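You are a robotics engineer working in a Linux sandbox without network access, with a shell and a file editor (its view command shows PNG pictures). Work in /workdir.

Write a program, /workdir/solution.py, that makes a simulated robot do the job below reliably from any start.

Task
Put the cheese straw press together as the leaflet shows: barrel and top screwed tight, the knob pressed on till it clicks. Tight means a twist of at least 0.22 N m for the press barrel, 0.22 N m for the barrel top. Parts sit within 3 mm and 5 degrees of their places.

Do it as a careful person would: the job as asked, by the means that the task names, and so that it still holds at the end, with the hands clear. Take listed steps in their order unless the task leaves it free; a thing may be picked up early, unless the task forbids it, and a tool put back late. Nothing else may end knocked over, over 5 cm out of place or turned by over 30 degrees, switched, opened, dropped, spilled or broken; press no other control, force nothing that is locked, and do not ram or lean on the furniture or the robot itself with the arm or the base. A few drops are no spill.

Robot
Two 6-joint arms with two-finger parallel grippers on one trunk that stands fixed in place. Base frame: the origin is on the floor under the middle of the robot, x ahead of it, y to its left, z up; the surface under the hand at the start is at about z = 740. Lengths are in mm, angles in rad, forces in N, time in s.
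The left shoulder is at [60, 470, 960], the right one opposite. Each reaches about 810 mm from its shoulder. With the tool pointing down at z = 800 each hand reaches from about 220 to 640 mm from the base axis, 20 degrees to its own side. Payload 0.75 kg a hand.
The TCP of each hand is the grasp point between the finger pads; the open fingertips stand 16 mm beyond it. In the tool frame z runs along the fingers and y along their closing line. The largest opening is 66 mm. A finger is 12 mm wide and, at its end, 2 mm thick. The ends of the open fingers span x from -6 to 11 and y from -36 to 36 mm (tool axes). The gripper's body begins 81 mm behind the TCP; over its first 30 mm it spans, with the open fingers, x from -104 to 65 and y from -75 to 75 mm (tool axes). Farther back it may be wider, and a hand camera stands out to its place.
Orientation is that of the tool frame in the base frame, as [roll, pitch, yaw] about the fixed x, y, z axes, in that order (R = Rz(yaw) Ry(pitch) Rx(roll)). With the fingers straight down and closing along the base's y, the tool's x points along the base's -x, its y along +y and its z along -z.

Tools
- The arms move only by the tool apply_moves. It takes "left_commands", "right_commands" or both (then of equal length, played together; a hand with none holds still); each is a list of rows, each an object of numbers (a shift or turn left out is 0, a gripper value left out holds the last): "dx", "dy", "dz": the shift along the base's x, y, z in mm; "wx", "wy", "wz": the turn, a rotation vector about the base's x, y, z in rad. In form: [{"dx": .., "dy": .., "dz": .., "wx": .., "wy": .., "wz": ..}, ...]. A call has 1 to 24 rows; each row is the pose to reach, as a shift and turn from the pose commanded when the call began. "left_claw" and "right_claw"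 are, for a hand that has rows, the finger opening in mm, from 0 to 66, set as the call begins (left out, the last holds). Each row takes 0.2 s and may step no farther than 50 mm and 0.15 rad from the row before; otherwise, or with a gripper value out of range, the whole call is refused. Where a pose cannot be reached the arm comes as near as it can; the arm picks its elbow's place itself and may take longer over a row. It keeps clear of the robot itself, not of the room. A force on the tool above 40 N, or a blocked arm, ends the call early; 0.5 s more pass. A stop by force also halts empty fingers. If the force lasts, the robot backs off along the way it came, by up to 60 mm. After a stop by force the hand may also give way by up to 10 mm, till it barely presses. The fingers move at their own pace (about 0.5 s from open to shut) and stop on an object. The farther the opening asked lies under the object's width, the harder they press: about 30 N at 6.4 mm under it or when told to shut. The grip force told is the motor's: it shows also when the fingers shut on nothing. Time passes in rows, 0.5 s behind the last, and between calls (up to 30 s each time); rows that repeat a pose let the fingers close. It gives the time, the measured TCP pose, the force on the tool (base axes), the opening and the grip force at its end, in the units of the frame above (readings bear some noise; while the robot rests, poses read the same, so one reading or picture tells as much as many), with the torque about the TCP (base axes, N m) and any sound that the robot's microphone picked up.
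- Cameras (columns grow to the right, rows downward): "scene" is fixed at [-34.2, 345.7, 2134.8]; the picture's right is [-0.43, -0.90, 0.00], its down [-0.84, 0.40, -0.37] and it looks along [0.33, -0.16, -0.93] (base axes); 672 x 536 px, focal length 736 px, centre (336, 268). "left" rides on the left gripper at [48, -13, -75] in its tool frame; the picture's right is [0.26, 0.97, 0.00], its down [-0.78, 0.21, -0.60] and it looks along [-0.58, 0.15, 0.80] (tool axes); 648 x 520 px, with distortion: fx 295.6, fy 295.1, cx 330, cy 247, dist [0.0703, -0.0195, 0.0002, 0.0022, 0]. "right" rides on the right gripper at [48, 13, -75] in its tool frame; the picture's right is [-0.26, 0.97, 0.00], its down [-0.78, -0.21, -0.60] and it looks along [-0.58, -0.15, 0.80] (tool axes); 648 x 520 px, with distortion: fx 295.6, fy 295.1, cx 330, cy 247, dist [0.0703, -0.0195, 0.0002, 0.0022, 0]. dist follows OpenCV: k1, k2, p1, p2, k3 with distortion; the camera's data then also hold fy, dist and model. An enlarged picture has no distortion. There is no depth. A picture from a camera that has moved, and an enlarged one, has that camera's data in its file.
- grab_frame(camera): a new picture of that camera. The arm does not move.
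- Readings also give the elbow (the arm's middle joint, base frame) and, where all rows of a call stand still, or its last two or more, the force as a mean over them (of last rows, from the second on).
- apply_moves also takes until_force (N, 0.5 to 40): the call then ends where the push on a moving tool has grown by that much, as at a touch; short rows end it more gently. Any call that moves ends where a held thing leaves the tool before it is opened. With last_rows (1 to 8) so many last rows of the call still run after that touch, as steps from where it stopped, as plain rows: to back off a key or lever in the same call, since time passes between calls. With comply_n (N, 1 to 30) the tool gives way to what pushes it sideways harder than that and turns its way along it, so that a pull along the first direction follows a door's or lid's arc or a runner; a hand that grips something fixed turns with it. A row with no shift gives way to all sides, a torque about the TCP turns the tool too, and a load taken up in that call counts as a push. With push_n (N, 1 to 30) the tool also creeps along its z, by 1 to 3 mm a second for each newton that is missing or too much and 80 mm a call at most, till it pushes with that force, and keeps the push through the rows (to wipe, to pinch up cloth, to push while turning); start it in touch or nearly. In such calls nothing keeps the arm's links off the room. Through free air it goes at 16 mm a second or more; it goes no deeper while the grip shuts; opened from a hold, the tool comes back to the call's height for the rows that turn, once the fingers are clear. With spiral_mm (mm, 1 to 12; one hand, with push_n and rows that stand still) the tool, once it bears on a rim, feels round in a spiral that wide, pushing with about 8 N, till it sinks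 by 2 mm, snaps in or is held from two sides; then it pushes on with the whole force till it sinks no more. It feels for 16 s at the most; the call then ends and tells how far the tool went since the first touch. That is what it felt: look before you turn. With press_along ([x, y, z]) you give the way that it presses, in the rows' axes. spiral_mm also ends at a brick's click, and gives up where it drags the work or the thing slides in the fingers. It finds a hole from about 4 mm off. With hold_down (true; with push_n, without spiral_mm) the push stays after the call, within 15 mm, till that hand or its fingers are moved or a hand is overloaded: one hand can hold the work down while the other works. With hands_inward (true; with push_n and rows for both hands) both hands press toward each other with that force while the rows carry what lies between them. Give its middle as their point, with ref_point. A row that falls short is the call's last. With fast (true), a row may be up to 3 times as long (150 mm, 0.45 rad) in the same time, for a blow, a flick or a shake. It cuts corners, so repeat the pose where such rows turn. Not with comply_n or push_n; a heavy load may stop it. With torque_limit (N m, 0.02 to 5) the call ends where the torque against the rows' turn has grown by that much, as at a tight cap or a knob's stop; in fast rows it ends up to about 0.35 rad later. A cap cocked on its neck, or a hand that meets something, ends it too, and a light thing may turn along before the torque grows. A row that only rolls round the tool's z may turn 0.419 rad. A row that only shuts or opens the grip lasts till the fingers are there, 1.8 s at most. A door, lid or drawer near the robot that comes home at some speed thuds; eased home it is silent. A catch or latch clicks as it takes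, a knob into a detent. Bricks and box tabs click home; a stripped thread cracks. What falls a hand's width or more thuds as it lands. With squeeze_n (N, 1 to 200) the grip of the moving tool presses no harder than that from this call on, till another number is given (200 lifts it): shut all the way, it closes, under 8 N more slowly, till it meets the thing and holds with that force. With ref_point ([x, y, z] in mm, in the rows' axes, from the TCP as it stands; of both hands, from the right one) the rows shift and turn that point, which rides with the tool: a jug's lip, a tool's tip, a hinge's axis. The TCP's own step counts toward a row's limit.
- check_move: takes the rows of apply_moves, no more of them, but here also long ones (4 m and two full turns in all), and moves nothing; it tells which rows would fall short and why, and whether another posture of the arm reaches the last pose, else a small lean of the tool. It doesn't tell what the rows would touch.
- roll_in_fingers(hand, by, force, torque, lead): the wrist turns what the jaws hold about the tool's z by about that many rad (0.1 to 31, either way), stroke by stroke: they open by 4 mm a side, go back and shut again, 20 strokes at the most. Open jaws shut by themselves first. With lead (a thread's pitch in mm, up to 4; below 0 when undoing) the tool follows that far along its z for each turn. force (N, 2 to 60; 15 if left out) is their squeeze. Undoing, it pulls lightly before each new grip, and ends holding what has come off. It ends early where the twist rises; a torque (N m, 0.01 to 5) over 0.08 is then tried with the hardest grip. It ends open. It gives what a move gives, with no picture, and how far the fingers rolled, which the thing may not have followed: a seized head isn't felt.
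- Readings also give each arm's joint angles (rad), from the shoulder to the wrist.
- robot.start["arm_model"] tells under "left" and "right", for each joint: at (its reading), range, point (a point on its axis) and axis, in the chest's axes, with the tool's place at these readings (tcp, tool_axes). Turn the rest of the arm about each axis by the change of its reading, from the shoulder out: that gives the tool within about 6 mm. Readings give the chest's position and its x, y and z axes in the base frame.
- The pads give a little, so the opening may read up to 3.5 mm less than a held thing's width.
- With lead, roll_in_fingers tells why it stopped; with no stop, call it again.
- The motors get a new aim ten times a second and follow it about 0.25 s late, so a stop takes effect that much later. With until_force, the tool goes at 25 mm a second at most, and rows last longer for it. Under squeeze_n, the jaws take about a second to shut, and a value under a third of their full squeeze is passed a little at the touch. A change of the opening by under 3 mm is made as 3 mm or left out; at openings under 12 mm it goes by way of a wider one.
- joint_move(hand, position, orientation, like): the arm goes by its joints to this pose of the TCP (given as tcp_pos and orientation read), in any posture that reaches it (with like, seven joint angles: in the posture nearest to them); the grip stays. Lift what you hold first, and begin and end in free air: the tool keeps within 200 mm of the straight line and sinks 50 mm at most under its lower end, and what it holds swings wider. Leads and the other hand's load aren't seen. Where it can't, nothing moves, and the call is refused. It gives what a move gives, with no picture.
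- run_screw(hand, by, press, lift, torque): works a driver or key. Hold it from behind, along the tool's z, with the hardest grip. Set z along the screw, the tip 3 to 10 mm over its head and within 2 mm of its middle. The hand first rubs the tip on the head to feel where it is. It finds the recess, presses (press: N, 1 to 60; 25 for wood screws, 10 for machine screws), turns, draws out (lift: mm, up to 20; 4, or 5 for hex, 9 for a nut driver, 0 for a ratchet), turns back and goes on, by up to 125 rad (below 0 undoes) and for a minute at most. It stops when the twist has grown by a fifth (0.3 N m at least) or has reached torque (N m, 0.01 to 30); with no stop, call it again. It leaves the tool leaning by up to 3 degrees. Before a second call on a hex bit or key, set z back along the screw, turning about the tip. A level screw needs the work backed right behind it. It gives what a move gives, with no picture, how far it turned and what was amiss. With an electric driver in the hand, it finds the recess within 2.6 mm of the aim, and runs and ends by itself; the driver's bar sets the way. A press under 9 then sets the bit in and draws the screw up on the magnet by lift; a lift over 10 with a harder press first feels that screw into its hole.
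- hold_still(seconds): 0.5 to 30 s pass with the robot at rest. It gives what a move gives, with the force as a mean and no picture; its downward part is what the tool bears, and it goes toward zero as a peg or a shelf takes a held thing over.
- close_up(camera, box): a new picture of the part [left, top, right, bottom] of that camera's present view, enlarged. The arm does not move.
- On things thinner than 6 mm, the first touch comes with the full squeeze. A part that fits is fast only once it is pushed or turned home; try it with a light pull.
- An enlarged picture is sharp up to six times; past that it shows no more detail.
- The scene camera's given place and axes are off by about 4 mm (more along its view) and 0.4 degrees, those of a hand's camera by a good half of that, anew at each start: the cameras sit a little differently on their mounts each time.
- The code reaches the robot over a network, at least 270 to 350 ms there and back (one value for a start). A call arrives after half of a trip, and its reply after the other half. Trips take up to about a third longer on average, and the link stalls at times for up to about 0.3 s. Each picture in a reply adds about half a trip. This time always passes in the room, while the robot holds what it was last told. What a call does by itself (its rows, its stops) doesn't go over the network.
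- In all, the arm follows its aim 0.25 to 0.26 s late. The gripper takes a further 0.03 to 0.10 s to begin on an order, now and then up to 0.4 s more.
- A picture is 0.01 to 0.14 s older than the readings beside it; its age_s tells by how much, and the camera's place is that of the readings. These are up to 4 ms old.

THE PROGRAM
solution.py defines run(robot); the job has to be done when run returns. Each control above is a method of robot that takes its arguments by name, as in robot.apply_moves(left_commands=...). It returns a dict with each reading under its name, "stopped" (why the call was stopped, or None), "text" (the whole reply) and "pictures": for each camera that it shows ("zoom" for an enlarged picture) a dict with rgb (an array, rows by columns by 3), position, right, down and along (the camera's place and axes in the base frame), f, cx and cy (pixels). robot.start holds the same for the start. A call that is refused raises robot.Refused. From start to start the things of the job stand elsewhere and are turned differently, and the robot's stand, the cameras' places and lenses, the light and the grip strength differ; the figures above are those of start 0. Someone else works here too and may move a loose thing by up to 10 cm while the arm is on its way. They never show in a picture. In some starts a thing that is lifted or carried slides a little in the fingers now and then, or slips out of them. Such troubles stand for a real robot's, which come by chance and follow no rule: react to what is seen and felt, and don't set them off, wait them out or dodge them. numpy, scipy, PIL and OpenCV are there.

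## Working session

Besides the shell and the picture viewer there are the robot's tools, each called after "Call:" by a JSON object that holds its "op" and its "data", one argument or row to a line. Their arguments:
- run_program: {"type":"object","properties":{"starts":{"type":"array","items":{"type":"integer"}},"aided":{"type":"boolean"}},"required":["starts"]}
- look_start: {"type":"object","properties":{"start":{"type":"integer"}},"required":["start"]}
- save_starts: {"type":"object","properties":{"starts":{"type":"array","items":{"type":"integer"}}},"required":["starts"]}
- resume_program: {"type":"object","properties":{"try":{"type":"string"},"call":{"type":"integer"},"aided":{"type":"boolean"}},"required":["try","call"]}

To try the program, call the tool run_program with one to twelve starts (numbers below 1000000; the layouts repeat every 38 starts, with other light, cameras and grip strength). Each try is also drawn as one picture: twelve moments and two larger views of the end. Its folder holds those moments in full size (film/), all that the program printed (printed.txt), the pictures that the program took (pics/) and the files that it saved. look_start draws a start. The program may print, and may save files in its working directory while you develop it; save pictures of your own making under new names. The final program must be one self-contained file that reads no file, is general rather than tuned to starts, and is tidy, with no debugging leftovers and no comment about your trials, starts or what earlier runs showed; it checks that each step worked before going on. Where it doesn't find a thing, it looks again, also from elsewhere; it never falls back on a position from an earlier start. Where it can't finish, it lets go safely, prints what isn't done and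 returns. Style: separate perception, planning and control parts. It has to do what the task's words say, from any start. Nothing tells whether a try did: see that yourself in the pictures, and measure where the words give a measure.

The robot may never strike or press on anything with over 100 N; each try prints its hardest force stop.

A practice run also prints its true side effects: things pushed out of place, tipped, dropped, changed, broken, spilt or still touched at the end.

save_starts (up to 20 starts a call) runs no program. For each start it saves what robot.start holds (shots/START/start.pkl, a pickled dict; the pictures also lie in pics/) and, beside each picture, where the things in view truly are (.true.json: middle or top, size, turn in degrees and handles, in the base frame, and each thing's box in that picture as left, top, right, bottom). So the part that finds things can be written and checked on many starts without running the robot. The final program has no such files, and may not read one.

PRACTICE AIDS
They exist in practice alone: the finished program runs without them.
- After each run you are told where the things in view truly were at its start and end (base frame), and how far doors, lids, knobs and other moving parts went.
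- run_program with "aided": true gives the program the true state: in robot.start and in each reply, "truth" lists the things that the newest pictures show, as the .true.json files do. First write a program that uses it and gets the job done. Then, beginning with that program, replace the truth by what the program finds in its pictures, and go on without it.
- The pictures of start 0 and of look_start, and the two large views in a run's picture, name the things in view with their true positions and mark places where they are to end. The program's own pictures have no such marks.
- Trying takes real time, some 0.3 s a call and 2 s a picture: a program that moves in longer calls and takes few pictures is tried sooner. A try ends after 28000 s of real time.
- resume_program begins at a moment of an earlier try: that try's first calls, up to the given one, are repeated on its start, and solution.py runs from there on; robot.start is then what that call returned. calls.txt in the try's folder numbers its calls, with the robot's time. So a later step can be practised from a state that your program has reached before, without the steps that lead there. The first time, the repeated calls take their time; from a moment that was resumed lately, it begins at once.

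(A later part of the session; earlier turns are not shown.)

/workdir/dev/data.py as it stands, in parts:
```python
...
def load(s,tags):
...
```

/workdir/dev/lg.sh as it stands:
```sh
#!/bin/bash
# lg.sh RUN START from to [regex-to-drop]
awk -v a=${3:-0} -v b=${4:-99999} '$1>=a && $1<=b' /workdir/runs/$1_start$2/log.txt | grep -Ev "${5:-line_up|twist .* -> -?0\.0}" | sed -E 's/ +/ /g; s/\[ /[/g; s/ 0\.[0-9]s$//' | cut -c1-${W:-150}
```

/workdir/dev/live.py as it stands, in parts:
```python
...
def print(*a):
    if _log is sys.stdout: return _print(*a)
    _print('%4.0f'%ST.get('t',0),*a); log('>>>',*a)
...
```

Call:
{"op": "run_program", "data": {
  "starts": [1,3,4,5,6,7,8,9],
  "aided": true
}}

```text
start 1: the program ran to its end; ended at 1073 s after 497 calls; force stops 2, the hardest at 40 N; side effects: none; picture: runs/027_start1/film.png
truly, at the start (base frame, mm): press foot ring middle [491.0, 119.0, 758.0], turned -80.0 degrees; star die middle [445.0, 43.0, 746.0], turned -83.0 degrees; plunger middle [619.0, -193.0, 822.0], turned -167.0 degrees; finger yoke middle [334.0, 137.0, 745.0], turned -160.0 degrees; stop collar middle [306.0, -229.0, 759.0], turned -71.0 degrees; press barrel middle [570.0, 495.0, 805.0], turned 132.0 degrees; barrel top middle [370.0, -117.0, 758.0], turned 59.0 degrees; palm knob middle [586.0, 48.0, 755.0], turned 43.0 degrees; maple board middle [441.0, -162.0, 745.0], turned -85.0 degrees
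truly, at the end (base frame, mm): press foot ring middle [288.0, 219.0, 758.0], turned 54.0 degrees; star die middle [288.0, 219.0, 759.0], turned 58.0 degrees; plunger middle [288.0, 219.0, 837.0], turned -123.0 degrees; finger yoke middle [287.0, 219.0, 858.0], turned 163.0 degrees; stop collar middle [288.0, 219.0, 889.0], turned -55.0 degrees; press barrel middle [288.0, 219.0, 820.0], turned -149.0 degrees; barrel top middle [288.0, 219.0, 871.0], turned 78.0 degrees; palm knob middle [288.0, 219.0, 923.0], turned -85.0 degrees; maple board middle [470.0, 467.0, 745.0], turned -85.0 degrees
 103 The ring is in place.
 134 The die is in place.
 315 Trouble with the barrel: the left hand was stopped: stopped in row 3 (left hand): the force on the tool passed its limit at 40 N (the readings are from after the stop); the commanded pose is now the measured one.
 342 Trouble with the barrel: the left hand was stopped: stopped in row 3 (left hand): the force on the tool passed its limit at 40 N (the readings are from after the stop); the commanded pose is now the measured one.
 376 The barrel is tight: 0.35 N m.
 383 The barrel is in place.
 466 The plunger is in place.
 504 The yoke is in place.
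 745 The top is tight: 0.59 N m.
 764 The top is in place.
 836 The collar is in place.
 921 Trouble with the knob: the knob does not click.
 944 Trouble with the knob: the knob does not click.
 972 Trouble with the knob: the knob does not click.
 995 Trouble with the knob: the knob does not click.
1018 Trouble with the knob: the knob does not click.
1041 Trouble with the knob: the knob does not click.
1064 Trouble with the knob: the knob does not click.
1064 Stopping: the knob could not be put on.  Not done: knob.
1073 cpu 45 calls 497

start 3: the program ran to its end; ended at 800 s after 357 calls; force stops 0; side effects: none; picture: runs/027_start3/film.png
truly, at the start (base frame, mm): press foot ring middle [410.0, 214.0, 758.0], turned -87.0 degrees; star die middle [452.0, 340.0, 746.0], turned -46.0 degrees; plunger middle [516.0, -204.0, 832.0], turned -146.0 degrees; finger yoke middle [316.0, 519.0, 755.0], turned 105.0 degrees; stop collar middle [471.0, 72.0, 749.0], turned -86.0 degrees; press barrel middle [487.0, 549.0, 805.0], turned 168.0 degrees; barrel top middle [291.0, 23.0, 757.0], turned 165.0 degrees; palm knob middle [452.0, -215.0, 765.0], turned -9.0 degrees; maple board middle [404.0, -112.0, 745.0], turned -92.0 degrees
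truly, at the end (base frame, mm): press foot ring middle [383.0, 195.0, 758.0], turned 94.0 degrees; star die middle [384.0, 195.0, 759.0], turned 116.0 degrees; plunger middle [384.0, 195.0, 837.0], turned -121.0 degrees; finger yoke middle [384.0, 195.0, 858.0], turned 148.0 degrees; stop collar middle [384.0, 195.0, 889.0], turned -82.0 degrees; press barrel middle [383.0, 195.0, 820.0], turned -66.0 degrees; barrel top middle [383.0, 195.0, 871.0], turned -165.0 degrees; palm knob middle [384.0, 195.0, 923.0], turned 92.0 degrees; maple board middle [385.0, 518.0, 745.0], turned -89.0 degrees; maple board middle [404.0, -113.0, 745.0], turned -92.0 degrees
  95 The ring is in place.
 132 The die is in place.
 328 The barrel is tight: 0.48 N m.
 335 The barrel is in place.
 422 The plunger is in place.
 458 The yoke is in place.
 663 The top is tight: 0.59 N m.
 678 The top is in place.
 716 The collar is in place.
 795 The knob is in place.
 795 The press is put together.
 800 cpu 45 calls 357

start 4: the program ran to its end; ended at 882 s after 397 calls; force stops 1, the hardest at 43 N; side effects: none; picture: runs/027_start4/film.png
truly, at the start (base frame, mm): press foot ring middle [413.0, 281.0, 758.0], turned -96.0 degrees; star die middle [487.0, 584.0, 756.0], turned 141.0 degrees; plunger middle [372.0, -275.0, 753.0], turned 161.0 degrees; finger yoke middle [523.0, 299.0, 745.0], turned 59.0 degrees; stop collar middle [476.0, -163.0, 759.0], turned -10.0 degrees; press barrel middle [297.0, 514.0, 805.0], turned -170.0 degrees; barrel top middle [315.0, -28.0, 758.0], turned 50.0 degrees; palm knob middle [506.0, 31.0, 765.0], turned 88.0 degrees; maple board middle [382.0, -25.0, 745.0], turned -101.0 degrees; leaflet middle [744.0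, 226.0, 873.0], turned -94.0 degrees; maple board middle [432.0, 548.0, 745.0], turned -86.0 degrees
truly, at the end (base frame, mm): press foot ring middle [361.0, 216.0, 758.0], turned 8.0 degrees; star die middle [361.0, 216.0, 759.0], turned -138.0 degrees; finger yoke middle [361.0, 216.0, 858.0], turned -43.0 degrees; stop collar middle [361.0, 216.0, 889.0], turned 41.0 degrees; press barrel middle [361.0, 216.0, 820.0], turned -92.0 degrees; barrel top middle [361.0, 216.0, 871.0], turned 24.0 degrees; palm knob middle [361.0, 216.0, 923.0], turned -57.0 degrees; maple board middle [432.0, 548.0, 745.0], turned -86.0 degrees
 116 The ring is in place.
 154 The die is in place.
 337 Trouble with the barrel: the left hand was stopped: stopped in row 4 (left hand): the force on the tool passed its limit at 43 N (the readings are from after the stop); the commanded pose is now the measured one.
 371 The barrel is tight: 0.36 N m.
 378 The barrel is in place.
 470 The plunger is in place.
 508 The yoke is in place.
 715 The top is tight: 0.45 N m.
 731 The top is in place.
 806 The collar is in place.
 877 The knob is in place.
 877 The press is put together.
 882 cpu 47 calls 397

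start 5: the program ran to its end; ended at 869 s after 396 calls; force stops 1, the hardest at 44 N; side effects: none; picture: runs/027_start5/film.png
truly, at the start (base frame, mm): press foot ring middle [390.0, 113.0, 758.0], turned -111.0 degrees; star die middle [514.0, 196.0, 746.0], turned 17.0 degrees; plunger middle [346.0, -58.0, 832.0], turned -40.0 degrees; finger yoke middle [464.0, 507.0, 755.0], turned -135.0 degrees; stop collar middle [497.0, -130.0, 759.0], turned 141.0 degrees; press barrel middle [363.0, 323.0, 805.0], turned -86.0 degrees; barrel top middle [291.0, 104.0, 748.0], turned -63.0 degrees; palm knob middle [441.0, 62.0, 755.0], turned -91.0 degrees; maple board middle [388.0, -138.0, 745.0], turned -97.0 degrees; maple board middle [387.0, 444.0, 745.0], turned -85.0 degrees; leaflet middle [708.0, 160.0, 873.0], turned -84.0 degrees
truly, at the end (base frame, mm): press foot ring middle [395.0, 119.0, 758.0], turned 35.0 degrees; star die middle [395.0, 119.0, 759.0], turned 147.0 degrees; finger yoke middle [395.0, 119.0, 858.0], turned 143.0 degrees; stop collar middle [395.0, 119.0, 889.0], turned -126.0 degrees; press barrel middle [395.0, 119.0, 820.0], turned 30.0 degrees; barrel top middle [395.0, 119.0, 871.0], turned -52.0 degrees; palm knob middle [395.0, 119.0, 923.0], turned -170.0 degrees; maple board middle [387.0, 444.0, 745.0], turned -85.0 degrees
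  64 The ring is in place.
 103 The die is in place.
 291 Trouble with the barrel: the left hand was stopped: stopped in row 4 (left hand): the force on the tool passed its limit at 44 N (the readings are from after the stop); the commanded pose is now the measured one.
 323 The barrel is tight: 0.36 N m.
 329 The barrel is in place.
 399 The plunger is in place.
 440 The yoke is in place.
 647 The top is tight: 0.37 N m.
 664 The top is in place.
 748 The collar is in place.
 863 The knob is in place.
 863 The press is put together.
 868 cpu 35 calls 396

start 6: the program ran to its end; ended at 1105 s after 598 calls; force stops 1, the hardest at 43 N; side effects: press top on the floor; press top was dropped, not set down; picture: runs/027_start6/film.png
truly, at the start (base frame, mm): press foot ring middle [496.0, 293.0, 758.0], turned -104.0 degrees; star die middle [440.0, 498.0, 756.0], turned 133.0 degrees; plunger middle [490.0, 191.0, 822.0], turned -107.0 degrees; finger yoke middle [321.0, 659.0, 755.0], turned 7.0 degrees; stop collar middle [534.0, 86.0, 759.0], turned 91.0 degrees; press barrel middle [328.0, 396.0, 795.0], turned -73.0 degrees; barrel top middle [532.0, -36.0, 758.0], turned 45.0 degrees; palm knob middle [385.0, 224.0, 755.0], turned -39.0 degrees; maple board middle [437.0, -9.0, 745.0], turned -90.0 degrees
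truly, at the end (base frame, mm): press foot ring middle [285.0, 177.0, 758.0], turned 43.0 degrees; plunger middle [284.0, 177.0, 837.0], turned -129.0 degrees; finger yoke middle [285.0, 177.0, 858.0], turned -29.0 degrees; stop collar middle [534.0, 86.0, 759.0], turned 91.0 degrees; press barrel middle [285.0, 177.0, 820.0], turned 58.0 degrees; palm knob middle [385.0, 224.0, 755.0], turned -39.0 degrees; maple board middle [410.0, 591.0, 745.0], turned -92.0 degrees
  93 The ring is in place.
 128 The die is in place.
 311 Trouble with the barrel: the left hand was stopped: stopped in row 4 (left hand): the force on the tool passed its limit at 43 N (the readings are from after the stop); the commanded pose is now the measured one.
 346 The barrel is tight: 0.38 N m.
 352 The barrel is in place.
 400 The plunger is in place.
 440 The yoke is in place.
 503 Trouble with the top: the left hand was stopped: stopped in row 7 (left hand): the held thing left the tool; the commanded pose is now the measured one.
 601 Trouble with the top: the top cannot be found.
 699 Trouble with the top: the top cannot be found.
 801 Trouble with the top: the top cannot be found.
 900 Trouble with the top: the top cannot be found.
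1004 Trouble with the top: the top cannot be found.
1096 Trouble with the top: the top cannot be found.
1096 Stopping: the top could not be put on.  Not done: top, collar, knob.
1104 cpu 76 calls 598

start 7: the program ran to its end; ended at 941 s after 422 calls; force stops 0; side effects: none; picture: runs/027_start7/film.png
truly, at the start (base frame, mm): press foot ring middle [513.0, 159.0, 758.0], turned -95.0 degrees; star die middle [440.0, 332.0, 746.0], turned 9.0 degrees; plunger middle [616.0, -89.0, 832.0], turned 97.0 degrees; finger yoke middle [541.0, 462.0, 755.0], turned 19.0 degrees; stop collar middle [338.0, -143.0, 759.0], turned 7.0 degrees; press barrel middle [426.0, 637.0, 805.0], turned 30.0 degrees; barrel top middle [615.0, -236.0, 756.0], turned -51.0 degrees; palm knob middle [660.0, 59.0, 755.0], turned -64.0 degrees; maple board middle [478.0, -113.0, 745.0], turned -88.0 degrees
truly, at the end (base frame, mm): press foot ring middle [419.0, 161.0, 758.0], turned 60.0 degrees; star die middle [419.0, 161.0, 759.0], turned 149.0 degrees; plunger middle [419.0, 161.0, 837.0], turned 145.0 degrees; finger yoke middle [419.0, 161.0, 858.0], turned -23.0 degrees; stop collar middle [420.0, 161.0, 889.0], turned -47.0 degrees; press barrel middle [419.0, 161.0, 820.0], turned 116.0 degrees; barrel top middle [419.0, 161.0, 871.0], turned -24.0 degrees; palm knob middle [419.0, 161.0, 923.0], turned -56.0 degrees; maple board middle [526.0, 525.0, 745.0], turned -90.0 degrees
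  91 The ring is in place.
 127 The die is in place.
 330 The barrel is tight: 0.38 N m.
 337 The barrel is in place.
 400 Trouble with the plunger: the plunger has shifted too far in the fingers.
 463 The plunger is in place.
 497 The yoke is in place.
 764 The top is tight: 0.30 N m.
 781 The top is in place.
 867 The collar is in place.
 936 The knob is in place.
 936 The press is put together.
 941 cpu 40 calls 422

start 8: the program ran to its end; ended at 956 s after 434 calls; force stops 2, the hardest at 42 N; side effects: none; picture: runs/027_start8/film.png
truly, at the start (base frame, mm): press foot ring middle [446.0, 182.0, 758.0], turned -113.0 degrees; star die middle [311.0, 80.0, 746.0], turned -104.0 degrees; plunger middle [416.0, 105.0, 772.0], turned -6.0 degrees; finger yoke middle [523.0, 488.0, 755.0], turned -139.0 degrees; stop collar middle [531.0, 113.0, 749.0], turned -157.0 degrees; press barrel middle [324.0, 397.0, 805.0], turned -34.0 degrees; barrel top middle [553.0, -32.0, 754.0], turned 77.0 degrees; palm knob middle [332.0, -225.0, 765.0], turned 53.0 degrees; maple board middle [415.0, -141.0, 745.0], turned -107.0 degrees; maple board middle [437.0, 417.0, 745.0], turned -104.0 degrees
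truly, at the end (base frame, mm): press foot ring middle [416.0, 154.0, 758.0], turned -112.0 degrees; star die middle [416.0, 154.0, 759.0], turned -130.0 degrees; plunger middle [416.0, 154.0, 837.0], turned 28.0 degrees; finger yoke middle [416.0, 154.0, 858.0], turned 125.0 degrees; stop collar middle [416.0, 154.0, 889.0], turned 78.0 degrees; press barrel middle [416.0, 154.0, 820.0], turned -34.0 degrees; barrel top middle [416.0, 154.0, 871.0], turned 109.0 degrees; palm knob middle [416.0, 154.0, 923.0], turned 97.0 degrees; maple board middle [437.0, 417.0, 745.0], turned -104.0 degrees
 125 The ring is in place.
 157 The die is in place.
 340 Trouble with the barrel: the left hand was stopped: stopped in row 4 (left hand): the force on the tool passed its limit at 40 N (the readings are from after the stop); the commanded pose is now the measured one.
 368 Trouble with the barrel: the left hand was stopped: stopped in row 4 (left hand): the force on the tool passed its limit at 42 N (the readings are from after the stop); the commanded pose is now the measured one.
 402 The barrel is tight: 0.41 N m.
 408 The barrel is in place.
 447 The plunger is in place.
 480 The yoke is in place.
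 506 Trouble with the top: there is no way to stand the top up.
 769 The top is tight: 0.44 N m.
 787 The top is in place.
 872 The collar is in place.
 951 The knob is in place.
 951 The press is put together.
 956 cpu 45 calls 434

start 9: the program ran to its end; ended at 835 s after 376 calls; force stops 1, the hardest at 40 N; side effects: none; picture: runs/027_start9/film.png
truly, at the start (base frame, mm): press foot ring middle [476.0, 105.0, 758.0], turned -84.0 degrees; star die middle [589.0, 375.0, 756.0], turned -62.0 degrees; plunger middle [558.0, 92.0, 822.0], turned -70.0 degrees; finger yoke middle [435.0, 609.0, 753.0], turned 144.0 degrees; stop collar middle [394.0, 61.0, 749.0], turned 72.0 degrees; press barrel middle [331.0, 253.0, 795.0], turned 42.0 degrees; barrel top middle [316.0, -240.0, 758.0], turned 149.0 degrees; palm knob middle [491.0, -265.0, 765.0], turned -30.0 degrees; maple board middle [452.0, -148.0, 745.0], turned -99.0 degrees; maple board middle [454.0, 474.0, 745.0], turned -84.0 degrees
truly, at the end (base frame, mm): press foot ring middle [380.0, 152.0, 758.0], turned 64.0 degrees; star die middle [380.0, 152.0, 759.0], turned 42.0 degrees; plunger middle [380.0, 151.0, 837.0], turned -96.0 degrees; finger yoke middle [379.0, 152.0, 858.0], turned 135.0 degrees; stop collar middle [380.0, 152.0, 889.0], turned 98.0 degrees; press barrel middle [380.0, 152.0, 820.0], turned 164.0 degrees; barrel top middle [380.0, 152.0, 871.0], turned 172.0 degrees; palm knob middle [380.0, 151.0, 923.0], turned 57.0 degrees; maple board middle [454.0, 474.0, 745.0], turned -84.0 degrees
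  89 The ring is in place.
 120 The die is in place.
 306 Trouble with the barrel: the left hand was stopped: stopped in row 4 (left hand): the force on the tool passed its limit at 40 N (the readings are from after the stop); the commanded pose is now the measured one.
 341 The barrel is tight: 0.34 N m.
 348 The barrel is in place.
 415 The plunger is in place.
 452 The yoke is in place.
 689 The top is tight: 0.50 N m.
 706 The top is in place.
 742 The collar is in place.
 829 The knob is in place.
 829 The press is put together.
 834 cpu 36 calls 376
```

```bash
cd /workdir && echo S6; dev/lg.sh 027 6 440 506 "line_up"; echo S1; dev/lg.sh 027 1 880 925 "line_up|plan_|fit_upr"; grep -c snap runs/027_start1/log.txt; echo S7;  dev/lg.sh 027 7 337 402 "line_up|advance|plan_"; echo S8; dev/lg.sh 027 8 480 530 "line_up|advance"; for s in 1 3 4 5 9; do echo; grep -E "twist .* push (2|3)|force on" runs/027_start$s/log.txt | sed -E 's/ +/ /g' | cut -c1-90 | grep -v ">>>"; done
```

```text
S6
 440 #206 fit_upright barrel 0.42/0.42 [280.6 176.8 764.8] err [-4.3 -0.1 -0.2] tilt 0.1/0
 440 #206 fit_upright barrel 0.56/0.56 [280.2 176.9 765.1] err [-4.8 -0.1 0.1] tilt 0.1/0
 440 #206 fit_on_axis yoke 0.61/0.61 [281.1 175.1 852.1] err [-3.9 -1.8 -0.9] tilt 1.0/0
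 440 #206 >>> The yoke is in place.
 440 #206 plan_fitting_grasp top None
 440 #206 plan_moving_grasp top right 2.4 [0.3 12. 0. ] [0.8 0.9 0.9 0. 1. 0. ]
 452 #210 refit top 0.66/0.66 [527. -39.9 749. ] err [-5.1 -3.9 -0.5] tilt 0.7/0
 452 #210 plan_moving_grasp top right 0.9 [0.3 12. 0. ] [0.8 0.9 1. -0. 0.9 0. ]
 459 #214 still top True 0.73 [0.1 0.2 -0.2]
 462 #215 advance right z 770 [-0.6 -1.7 -0.3] [] F [-6.7 -6.5 1.4] Mz -0.01 op 66.0
 464 #216 grip right True 57.4 58.0
 466 #217 stand
 466 #218 fit_held top 0.66/0.66 [529.5 -38.4 793.2] err [-4.6 -3.5 -1.3] tilt 0.9/0
 466 #218 hold right [-0.6 -1.1 12. ] lean 16.8
 470 #220 fit_held top 0.66/0.66 [338.4 32.8 790.9] err [-4.6 -1.2 -0.6] tilt 0.5/1
 470 #220 hold right [-0.6 -1.2 11.9] lean 17.1
 474 #222 advance right z 770 [-0.1 -0.4 0.4] [1.5] F [-0.9 -2.4 2.9] Mz 0.03 op 57.4
 477 #224 plan_fitting_grasp top left 1.3 [0. 14. 0.] [1. 0.7 1.2 0. 1.2 0.1]
 490 #228 refit top 0.65/0.65 [340.8 33.3 749.5] err [-4.5 -2.5 -0. ] tilt 2.8/0
 490 #228 plan_fitting_grasp top left 0.2 [0. 14. 0.] [1. 0.7 1.3 -0. 1.2 0.4]
 493 #230 still top True 0.66 [0.3 0.5 -0.9]
 496 #231 advance left z 773 [-1. 1.6 -2.8] [] F [-2. 2. 1.6] Mz 0.00 op 66.0
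 498 #232 grip left True 56.6 58.0
 503 #234 !! ['heard: thud, thud, thud'] stopped in row 7 (left hand): the held thing left the tool; the commanded pose is now the measured one
 503 #234 >>> Trouble with the top: the left hand was stopped: stopped in row 7 (left hand): the held thing left the tool; the commanded pose is now t
 503 #234 recover
S1
 880 #390 grip left True 38.4 39.8
 885 #393 fit_held knob 0.77/0.77 [338.3 262.5 934.9] err [3.6 -0.7 -1.1] tilt 1.1/1
 885 #393 hold left [0.8 0.8 26.6] lean 1.0
 892 #397 advance left z 943 [0.5 -1.1 0.3] [2.] F [-0.9 -0.1 9.1] Mz 0.06 op 38.4
 898 #400 push_home False
 903 #404 fit_on_axis knob 0.81/0.81 [290.8 218.5 908.1] err [3.8 -1.4 -0.9] tilt 0.3/0
 912 #408 !! ['heard: snap'] None
 912 #408 advance left z 954 [1.5 -1.1 0.8] [3.] F [0.5 -0.3 16. ] Mz 0.03 op 0.0
 919 #412 push_home False
 921 #413 >>> Trouble with the knob: the knob does not click.
 921 #413 recover
1
S7
 337 #149 fit_upright ring 0.38/0.30 [415.8 161.6 739.6] err [-2.2 2.6 -0.4] tilt 0.0/0
 337 #149 fit_upright barrel 0.65/0.65 [416.3 161.1 763.2] err [-1.7 2.2 -1.8] tilt 0.1/0
 337 #149 fit_upright barrel 0.33/0.33 [413.7 164.5 771.7] err [-4.3 5.4 6.7] tilt 0.0/0
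 337 #149 fit_on_axis barrel 0.62/0.62 [416.1 161. 762. ] err [-1.8 2. -3. ] tilt 0.1/0
 337 #149 >>> The barrel is in place.
 350 #153 refit plunger 0.58/0.58 [616.1 -84.9 749.3] err [0.2 4.3 -0.7] tilt 0.1/0
 355 #156 still plunger True 0.59 [-0.3 0.1 0.2]
 360 #158 grip right True 8.7 10.0
 362 #159 stand
 362 #160 fit_held plunger 0.56/0.56 [614. -86.3 791. ] err [0.7 3.4 -1. ] tilt 0.7/0
 362 #160 hold right [0.3 0.1 130. ] lean 31.4
 366 #162 fit_held plunger 0.60/0.60 [326.5 68.4 783.3] err [-1.6 2.2 0.3] tilt 0.1/0
 366 #162 hold right [0.9 -0. 129.8] lean 31.2
 386 #170 refit plunger 0.79/0.79 [327.4 68.3 739.4] err [-1.5 1.5 -0.6] tilt 0.1/0
 389 #172 still plunger True 0.75 [0. -0.3 0.5]
 394 #174 grip left True 8.8 10.0
 400 #177 fit_held plunger 0.43/0.43 [459.9 211. 878.1] err [-3. 3.1 18.1] tilt 0.1/1
 400 #177 hold left [-0.8 0.2 142.4] lean 0.2
 400 #177 >>> Trouble with the plunger: the plunger has shifted too far in the fingers.
 400 #177 recover
S8
 480 #223 fit_upright barrel 0.39/0.39 [427.1 157. 764.2] err [2.2 -2. -0.8] tilt 0.1/0
 480 #223 fit_upright barrel 0.58/0.58 [427.3 157.1 764.4] err [2.2 -1.8 -0.6] tilt 0.1/0
 480 #223 fit_on_axis yoke 0.66/0.66 [428.1 156.4 851.3] err [3.1 -2.5 -1.7] tilt 0.9/0
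 480 #223 >>> The yoke is in place.
 480 #223 plan_fitting_grasp top None
 480 #223 plan_moving_grasp top right 3.7 [0.8 12. 0. ] [0.6 0.8 1.2 0.5 0.7 -1. ]
 493 #227 refit top 0.69/0.69 [553.7 -36.7 744.7] err [1.3 -3.1 -1. ] tilt 11.6/12
 493 #227 plan_moving_grasp top right 2.3 [0.8 12. 0. ] [0.6 0.8 1.2 0.5 0.7 -1. ]
 500 #231 still top True 0.71 [-0.1 -0.3 0. ]
 504 #233 grip right True 56.9 58.0
 506 #234 stand
 506 #235 fit_held top 0.71/0.71 [553.4 -37. 786.9] err [1.7 -3.3 -1.8] tilt 12.0/12
 506 #235 hold right [-0.5 0.3 9.2] lean 46.2
 506 #235 >>> Trouble with the top: there is no way to stand the top up.
 506 #235 recover
 512 #238 stand
 512 #239 fit_held top 0.72/0.72 [553.9 -37.9 856.8] err [1.3 -3.1 -1.9] tilt 12.4/13
 512 #239 hold right [-0.4 0.5 9.2] lean 46.3
 512 #239 lay_down

 314 #136 twist 2.5 push 27 -> 0.25 [-2.2 2.7 -2.8] F [ 1.2 -2.4 16.5] Mz 0.25 op 46.6
 315 #137 !! [] stopped in row 3 (left hand): the force on the tool passed its limit at 40
 341 #149 twist 1.1 push 27 -> 0.31 [ 0.8 3. -0.7] F [ 1.7 2. 25.4] Mz 0.31 op 47.0
 342 #150 !! [] stopped in row 3 (left hand): the force on the tool passed its limit at 40
 371 #162 twist 1.1 push 27 -> 0.33 [ 0.4 1.9 -1.5] F [ 2.6 -0.4 28.7] Mz 0.33 op 46.6
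 373 #163 twist 1.4 push 30 -> 0.35 [-0.5 1.3 -1.5] F [ 2.5 -1.2 22.9] Mz 0.35 op 46.6

 321 #140 twist 3.2 push 27 -> 0.28 [-3.3 0.1 -3.3] F [ 1.9 -2.1 24.9] Mz 0.28 op 46.6
 323 #141 twist 3.6 push 34 -> 0.48 [-1.2 3.7 -3.4] F [ 1.3 0.4 36.8] Mz 0.48 op 46.6
 325 #142 twist 4.0 push 29 -> 0.36 [-0.4 4.3 -3.3] F [ 0.9 4.2 27.4] Mz 0.35 op 46.6

 291 #131 twist 1.8 push 27 -> 0.04 [-0.7 0.1 -1.4] F [ 3.5 -4. 18.3] Mz 0.04 op 46.7
 293 #132 twist 2.5 push 27 -> 0.04 [-1.1 0. -2.2] F [ 2.2 -3.7 22.2] Mz 0.04 op 46.7
 296 #133 twist 3.2 push 27 -> 0.09 [-1.5 0.6 -2.4] F [ 1.3 -4. 18.5] Mz 0.09 op 46.7
 299 #134 twist 4.0 push 27 -> 0.11 [-2. 0.3 -4.9] F [-0.1 -3.5 21.7] Mz 0.11 op 46.7
 301 #135 twist 4.7 push 27 -> 0.07 [-1.9 2.8 -5.1] F [ 1.3 -3.1 12.7] Mz 0.07 op 46.7
 304 #136 twist 5.4 push 27 -> 0.05 [-2.2 3.2 -5.6] F [ 1.4 -1.9 14.6] Mz 0.05 op 46.7
 336 #148 twist 3.2 push 27 -> 0.26 [-3.2 4.9 -3.2] F [-0.1 0.1 18.9] Mz 0.26 op 46.7
 337 #149 !! [] stopped in row 4 (left hand): the force on the tool passed its limit at 43
 364 #161 twist 1.1 push 27 -> 0.19 [ 0.2 4.2 -2.3] F [ 3.6 -0.5 12. ] Mz 0.19 op 47.3
 366 #162 twist 1.4 push 37 -> 0.36 [ 1.3 4.8 -2.7] F [ 3.6 0.9 30.4] Mz 0.36 op 47.3
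 368 #163 twist 1.8 push 37 -> 0.36 [ 1.3 4.5 -2.7] F [ 5.7 -1.9 27.5] Mz 0.36 op 47.3

 290 #128 twist 3.2 push 27 -> 0.30 [-2.1 2. -2.2] F [-0.3 -0.1 22.6] Mz 0.30 op 47.4
 291 #129 !! [] stopped in row 4 (left hand): the force on the tool passed its limit at 44
 317 #141 twist 1.1 push 27 -> 0.31 [ 1.8 5.5 -3.1] F [ 3.3 -0.6 26.3] Mz 0.31 op 46.5
 319 #142 twist 1.4 push 33 -> 0.36 [ 1.3 4.7 -3.2] F [ 3.7 -1. 32.6] Mz 0.36 op 46.5

 305 #134 twist 3.2 push 27 -> 0.33 [-2.3 1.2 -2.4] F [ 1.4 -2.1 23.8] Mz 0.33 op 46.6
 306 #135 !! [] stopped in row 4 (left hand): the force on the tool passed its limit at 40
 333 #147 twist 1.1 push 27 -> 0.22 [ 0.5 5.9 -3.4] F [ 3.9 0.7 15.7] Mz 0.22 op 47.4
 336 #148 twist 1.4 push 37 -> 0.29 [ 1.6 5.5 -3.8] F [ 7.4 -1.7 28. ] Mz 0.29 op 47.4
 338 #149 twist 1.8 push 37 -> 0.34 [ 1.1 5.5 -3.9] F [ 5.7 -1.4 25.4] Mz 0.34 op 46.6
```

```bash
cd /workdir && ls runs/027_start6/film; sed -n 232,240p runs/027_start6/calls.txt; python - <<'EOF'
import json,glob
for f in sorted(glob.glob('/workdir/runs/027_start6/pics/*.json')):
    n=int(f.split('/')[-1][:3])
    if 225<n<250: d=json.load(open(f)); print(f.split('/')[-1], {k:d[k] for k in d if k in('position',)})
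EOF
```

```text
00_0s.png
01_46s.png
02_84s.png
03_126s.png
04_187s.png
05_271s.png
06_338s.png
07_475s.png
08_656s.png
09_861s.png
10_955s.png
11_1105s.png
232 498.1 s apply_moves
233 500.1 s apply_moves
234 502.9 s apply_moves
235 504.5 s hold_still
236 506.3 s apply_moves
237 507.7 s apply_moves
238 509.8 s apply_moves
239 510.1 s close_up
240 512.7 s apply_moves
227_zoom.json {'position': [280.5, 632.7, 871.1]}
233_zoom.json {'position': [268.0, 239.2, 1030.3]}
234_zoom.json {'position': [267.7, 239.2, 1031.0]}
242_zoom.json {'position': [251.9, 213.0, 1035.8]}
247_zoom.json {'position': [455.0, -77.0, 895.3]}
```

View /workdir/runs/027_start6/film.png

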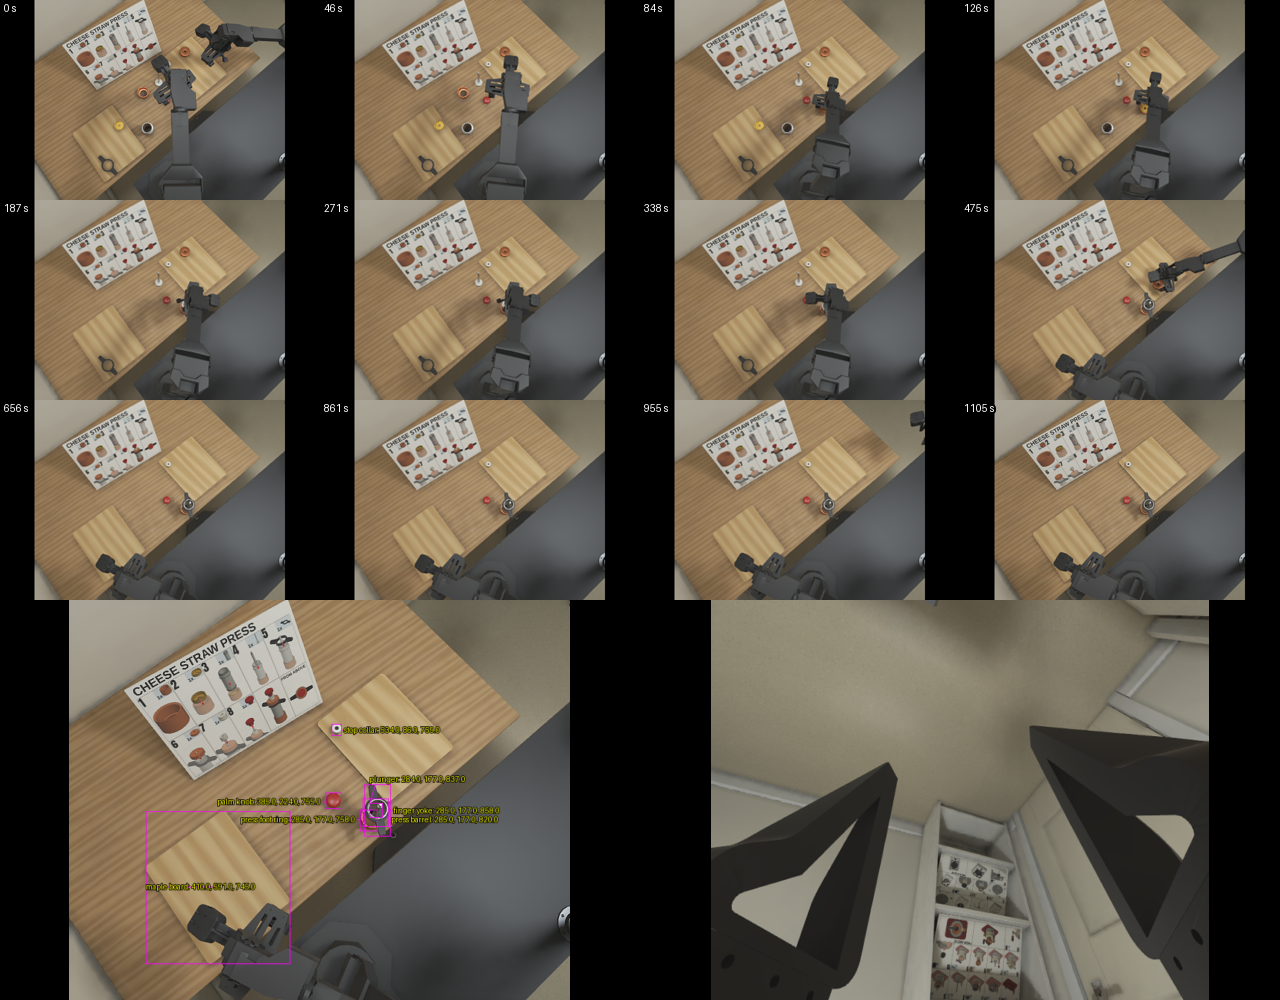

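```bash
cd /workdir && cp solution.py dev/stub.py && cat > solution.py <<'EOF'
def run(robot):
    s=robot.start
    print(s['text'][:900])
EOF
```

```text
(no output)
```

Call:
{"op": "resume_program", "data": {
  "try": "027_start6",
  "call": 234,
  "aided": true
}}

```text
start 6: the program ran to its end; ended at 503 s after 0 calls; force stops 1, the hardest at 43 N; side effects: press top on the floor; press top was dropped, not set down; picture: runs/028_start6/film.png
truly, at the start (base frame, mm): press foot ring middle [496.0, 293.0, 758.0], turned -104.0 degrees; star die middle [440.0, 498.0, 756.0], turned 133.0 degrees; plunger middle [490.0, 191.0, 822.0], turned -107.0 degrees; finger yoke middle [321.0, 659.0, 755.0], turned 7.0 degrees; stop collar middle [534.0, 86.0, 759.0], turned 91.0 degrees; press barrel middle [328.0, 396.0, 795.0], turned -73.0 degrees; barrel top middle [532.0, -36.0, 758.0], turned 45.0 degrees; palm knob middle [385.0, 224.0, 755.0], turned -39.0 degrees; maple board middle [437.0, -9.0, 745.0], turned -90.0 degrees
truly, at the end (base frame, mm): press foot ring middle [285.0, 177.0, 758.0], turned 43.0 degrees; star die middle [284.0, 178.0, 759.0], turned -110.0 degrees; plunger middle [284.0, 177.0, 837.0], turned -129.0 degrees; finger yoke middle [285.0, 177.0, 858.0], turned -29.0 degrees; stop collar middle [534.0, 86.0, 759.0], turned 91.0 degrees; press barrel middle [285.0, 177.0, 820.0], turned 58.0 degrees; palm knob middle [385.0, 224.0, 755.0], turned -39.0 degrees; maple board middle [437.0, -9.0, 745.0], turned -90.0 degrees; leaflet middle [745.0, 255.0, 873.0], turned -96.0 degrees
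time: 502.9
left_tcp_pos: [347.8, 180.4, 977.3]
left_orientation: [-3.14, -0.016, 2.358]
left_ft_force: [-1.4, 0.0, -0.9]
left_torque: [-0.12, -0.04, -0.03]
left_opening: 0.0
left_finger_force: 20.2
left_joint angles: [0.787, 0.202, 0.0, 1.585, 0.002, 1.37, 0.003]
left_elbow: [144.0, 385.9, 1242.1]
right_tcp_pos: [207.0, -656.2, 1079.5]
right_orientation: [-3.14, 0.091, 2.246]
right_ft_force: [0.0, 0.2, -0.7]
right_torque: [-0.1, -0.06, 0.01]
right_opening: 66.0
right_finger_force: 0.1
right_joint angles: [-0.901, -0.459, 0.0, 1.953, 0.0, 1.559, -0.007]
right_elbow: [11.1, -408.1, 1255.1]
left joints allow a turn about the tool's z of: [2.967, -2.967]
chest position: [-0.0, -0.0, 960.1]
chest axes: [[1.0, 0.0, 0.0], [0.0, 1.0, 0.0], [0.0, 0.0, 1.0]]
heard: thud, thud, thud
stops so far: 1, the hardest at 43 N
stopped in row 7 (left hand): the held thing left the tool; the commanded pose
```

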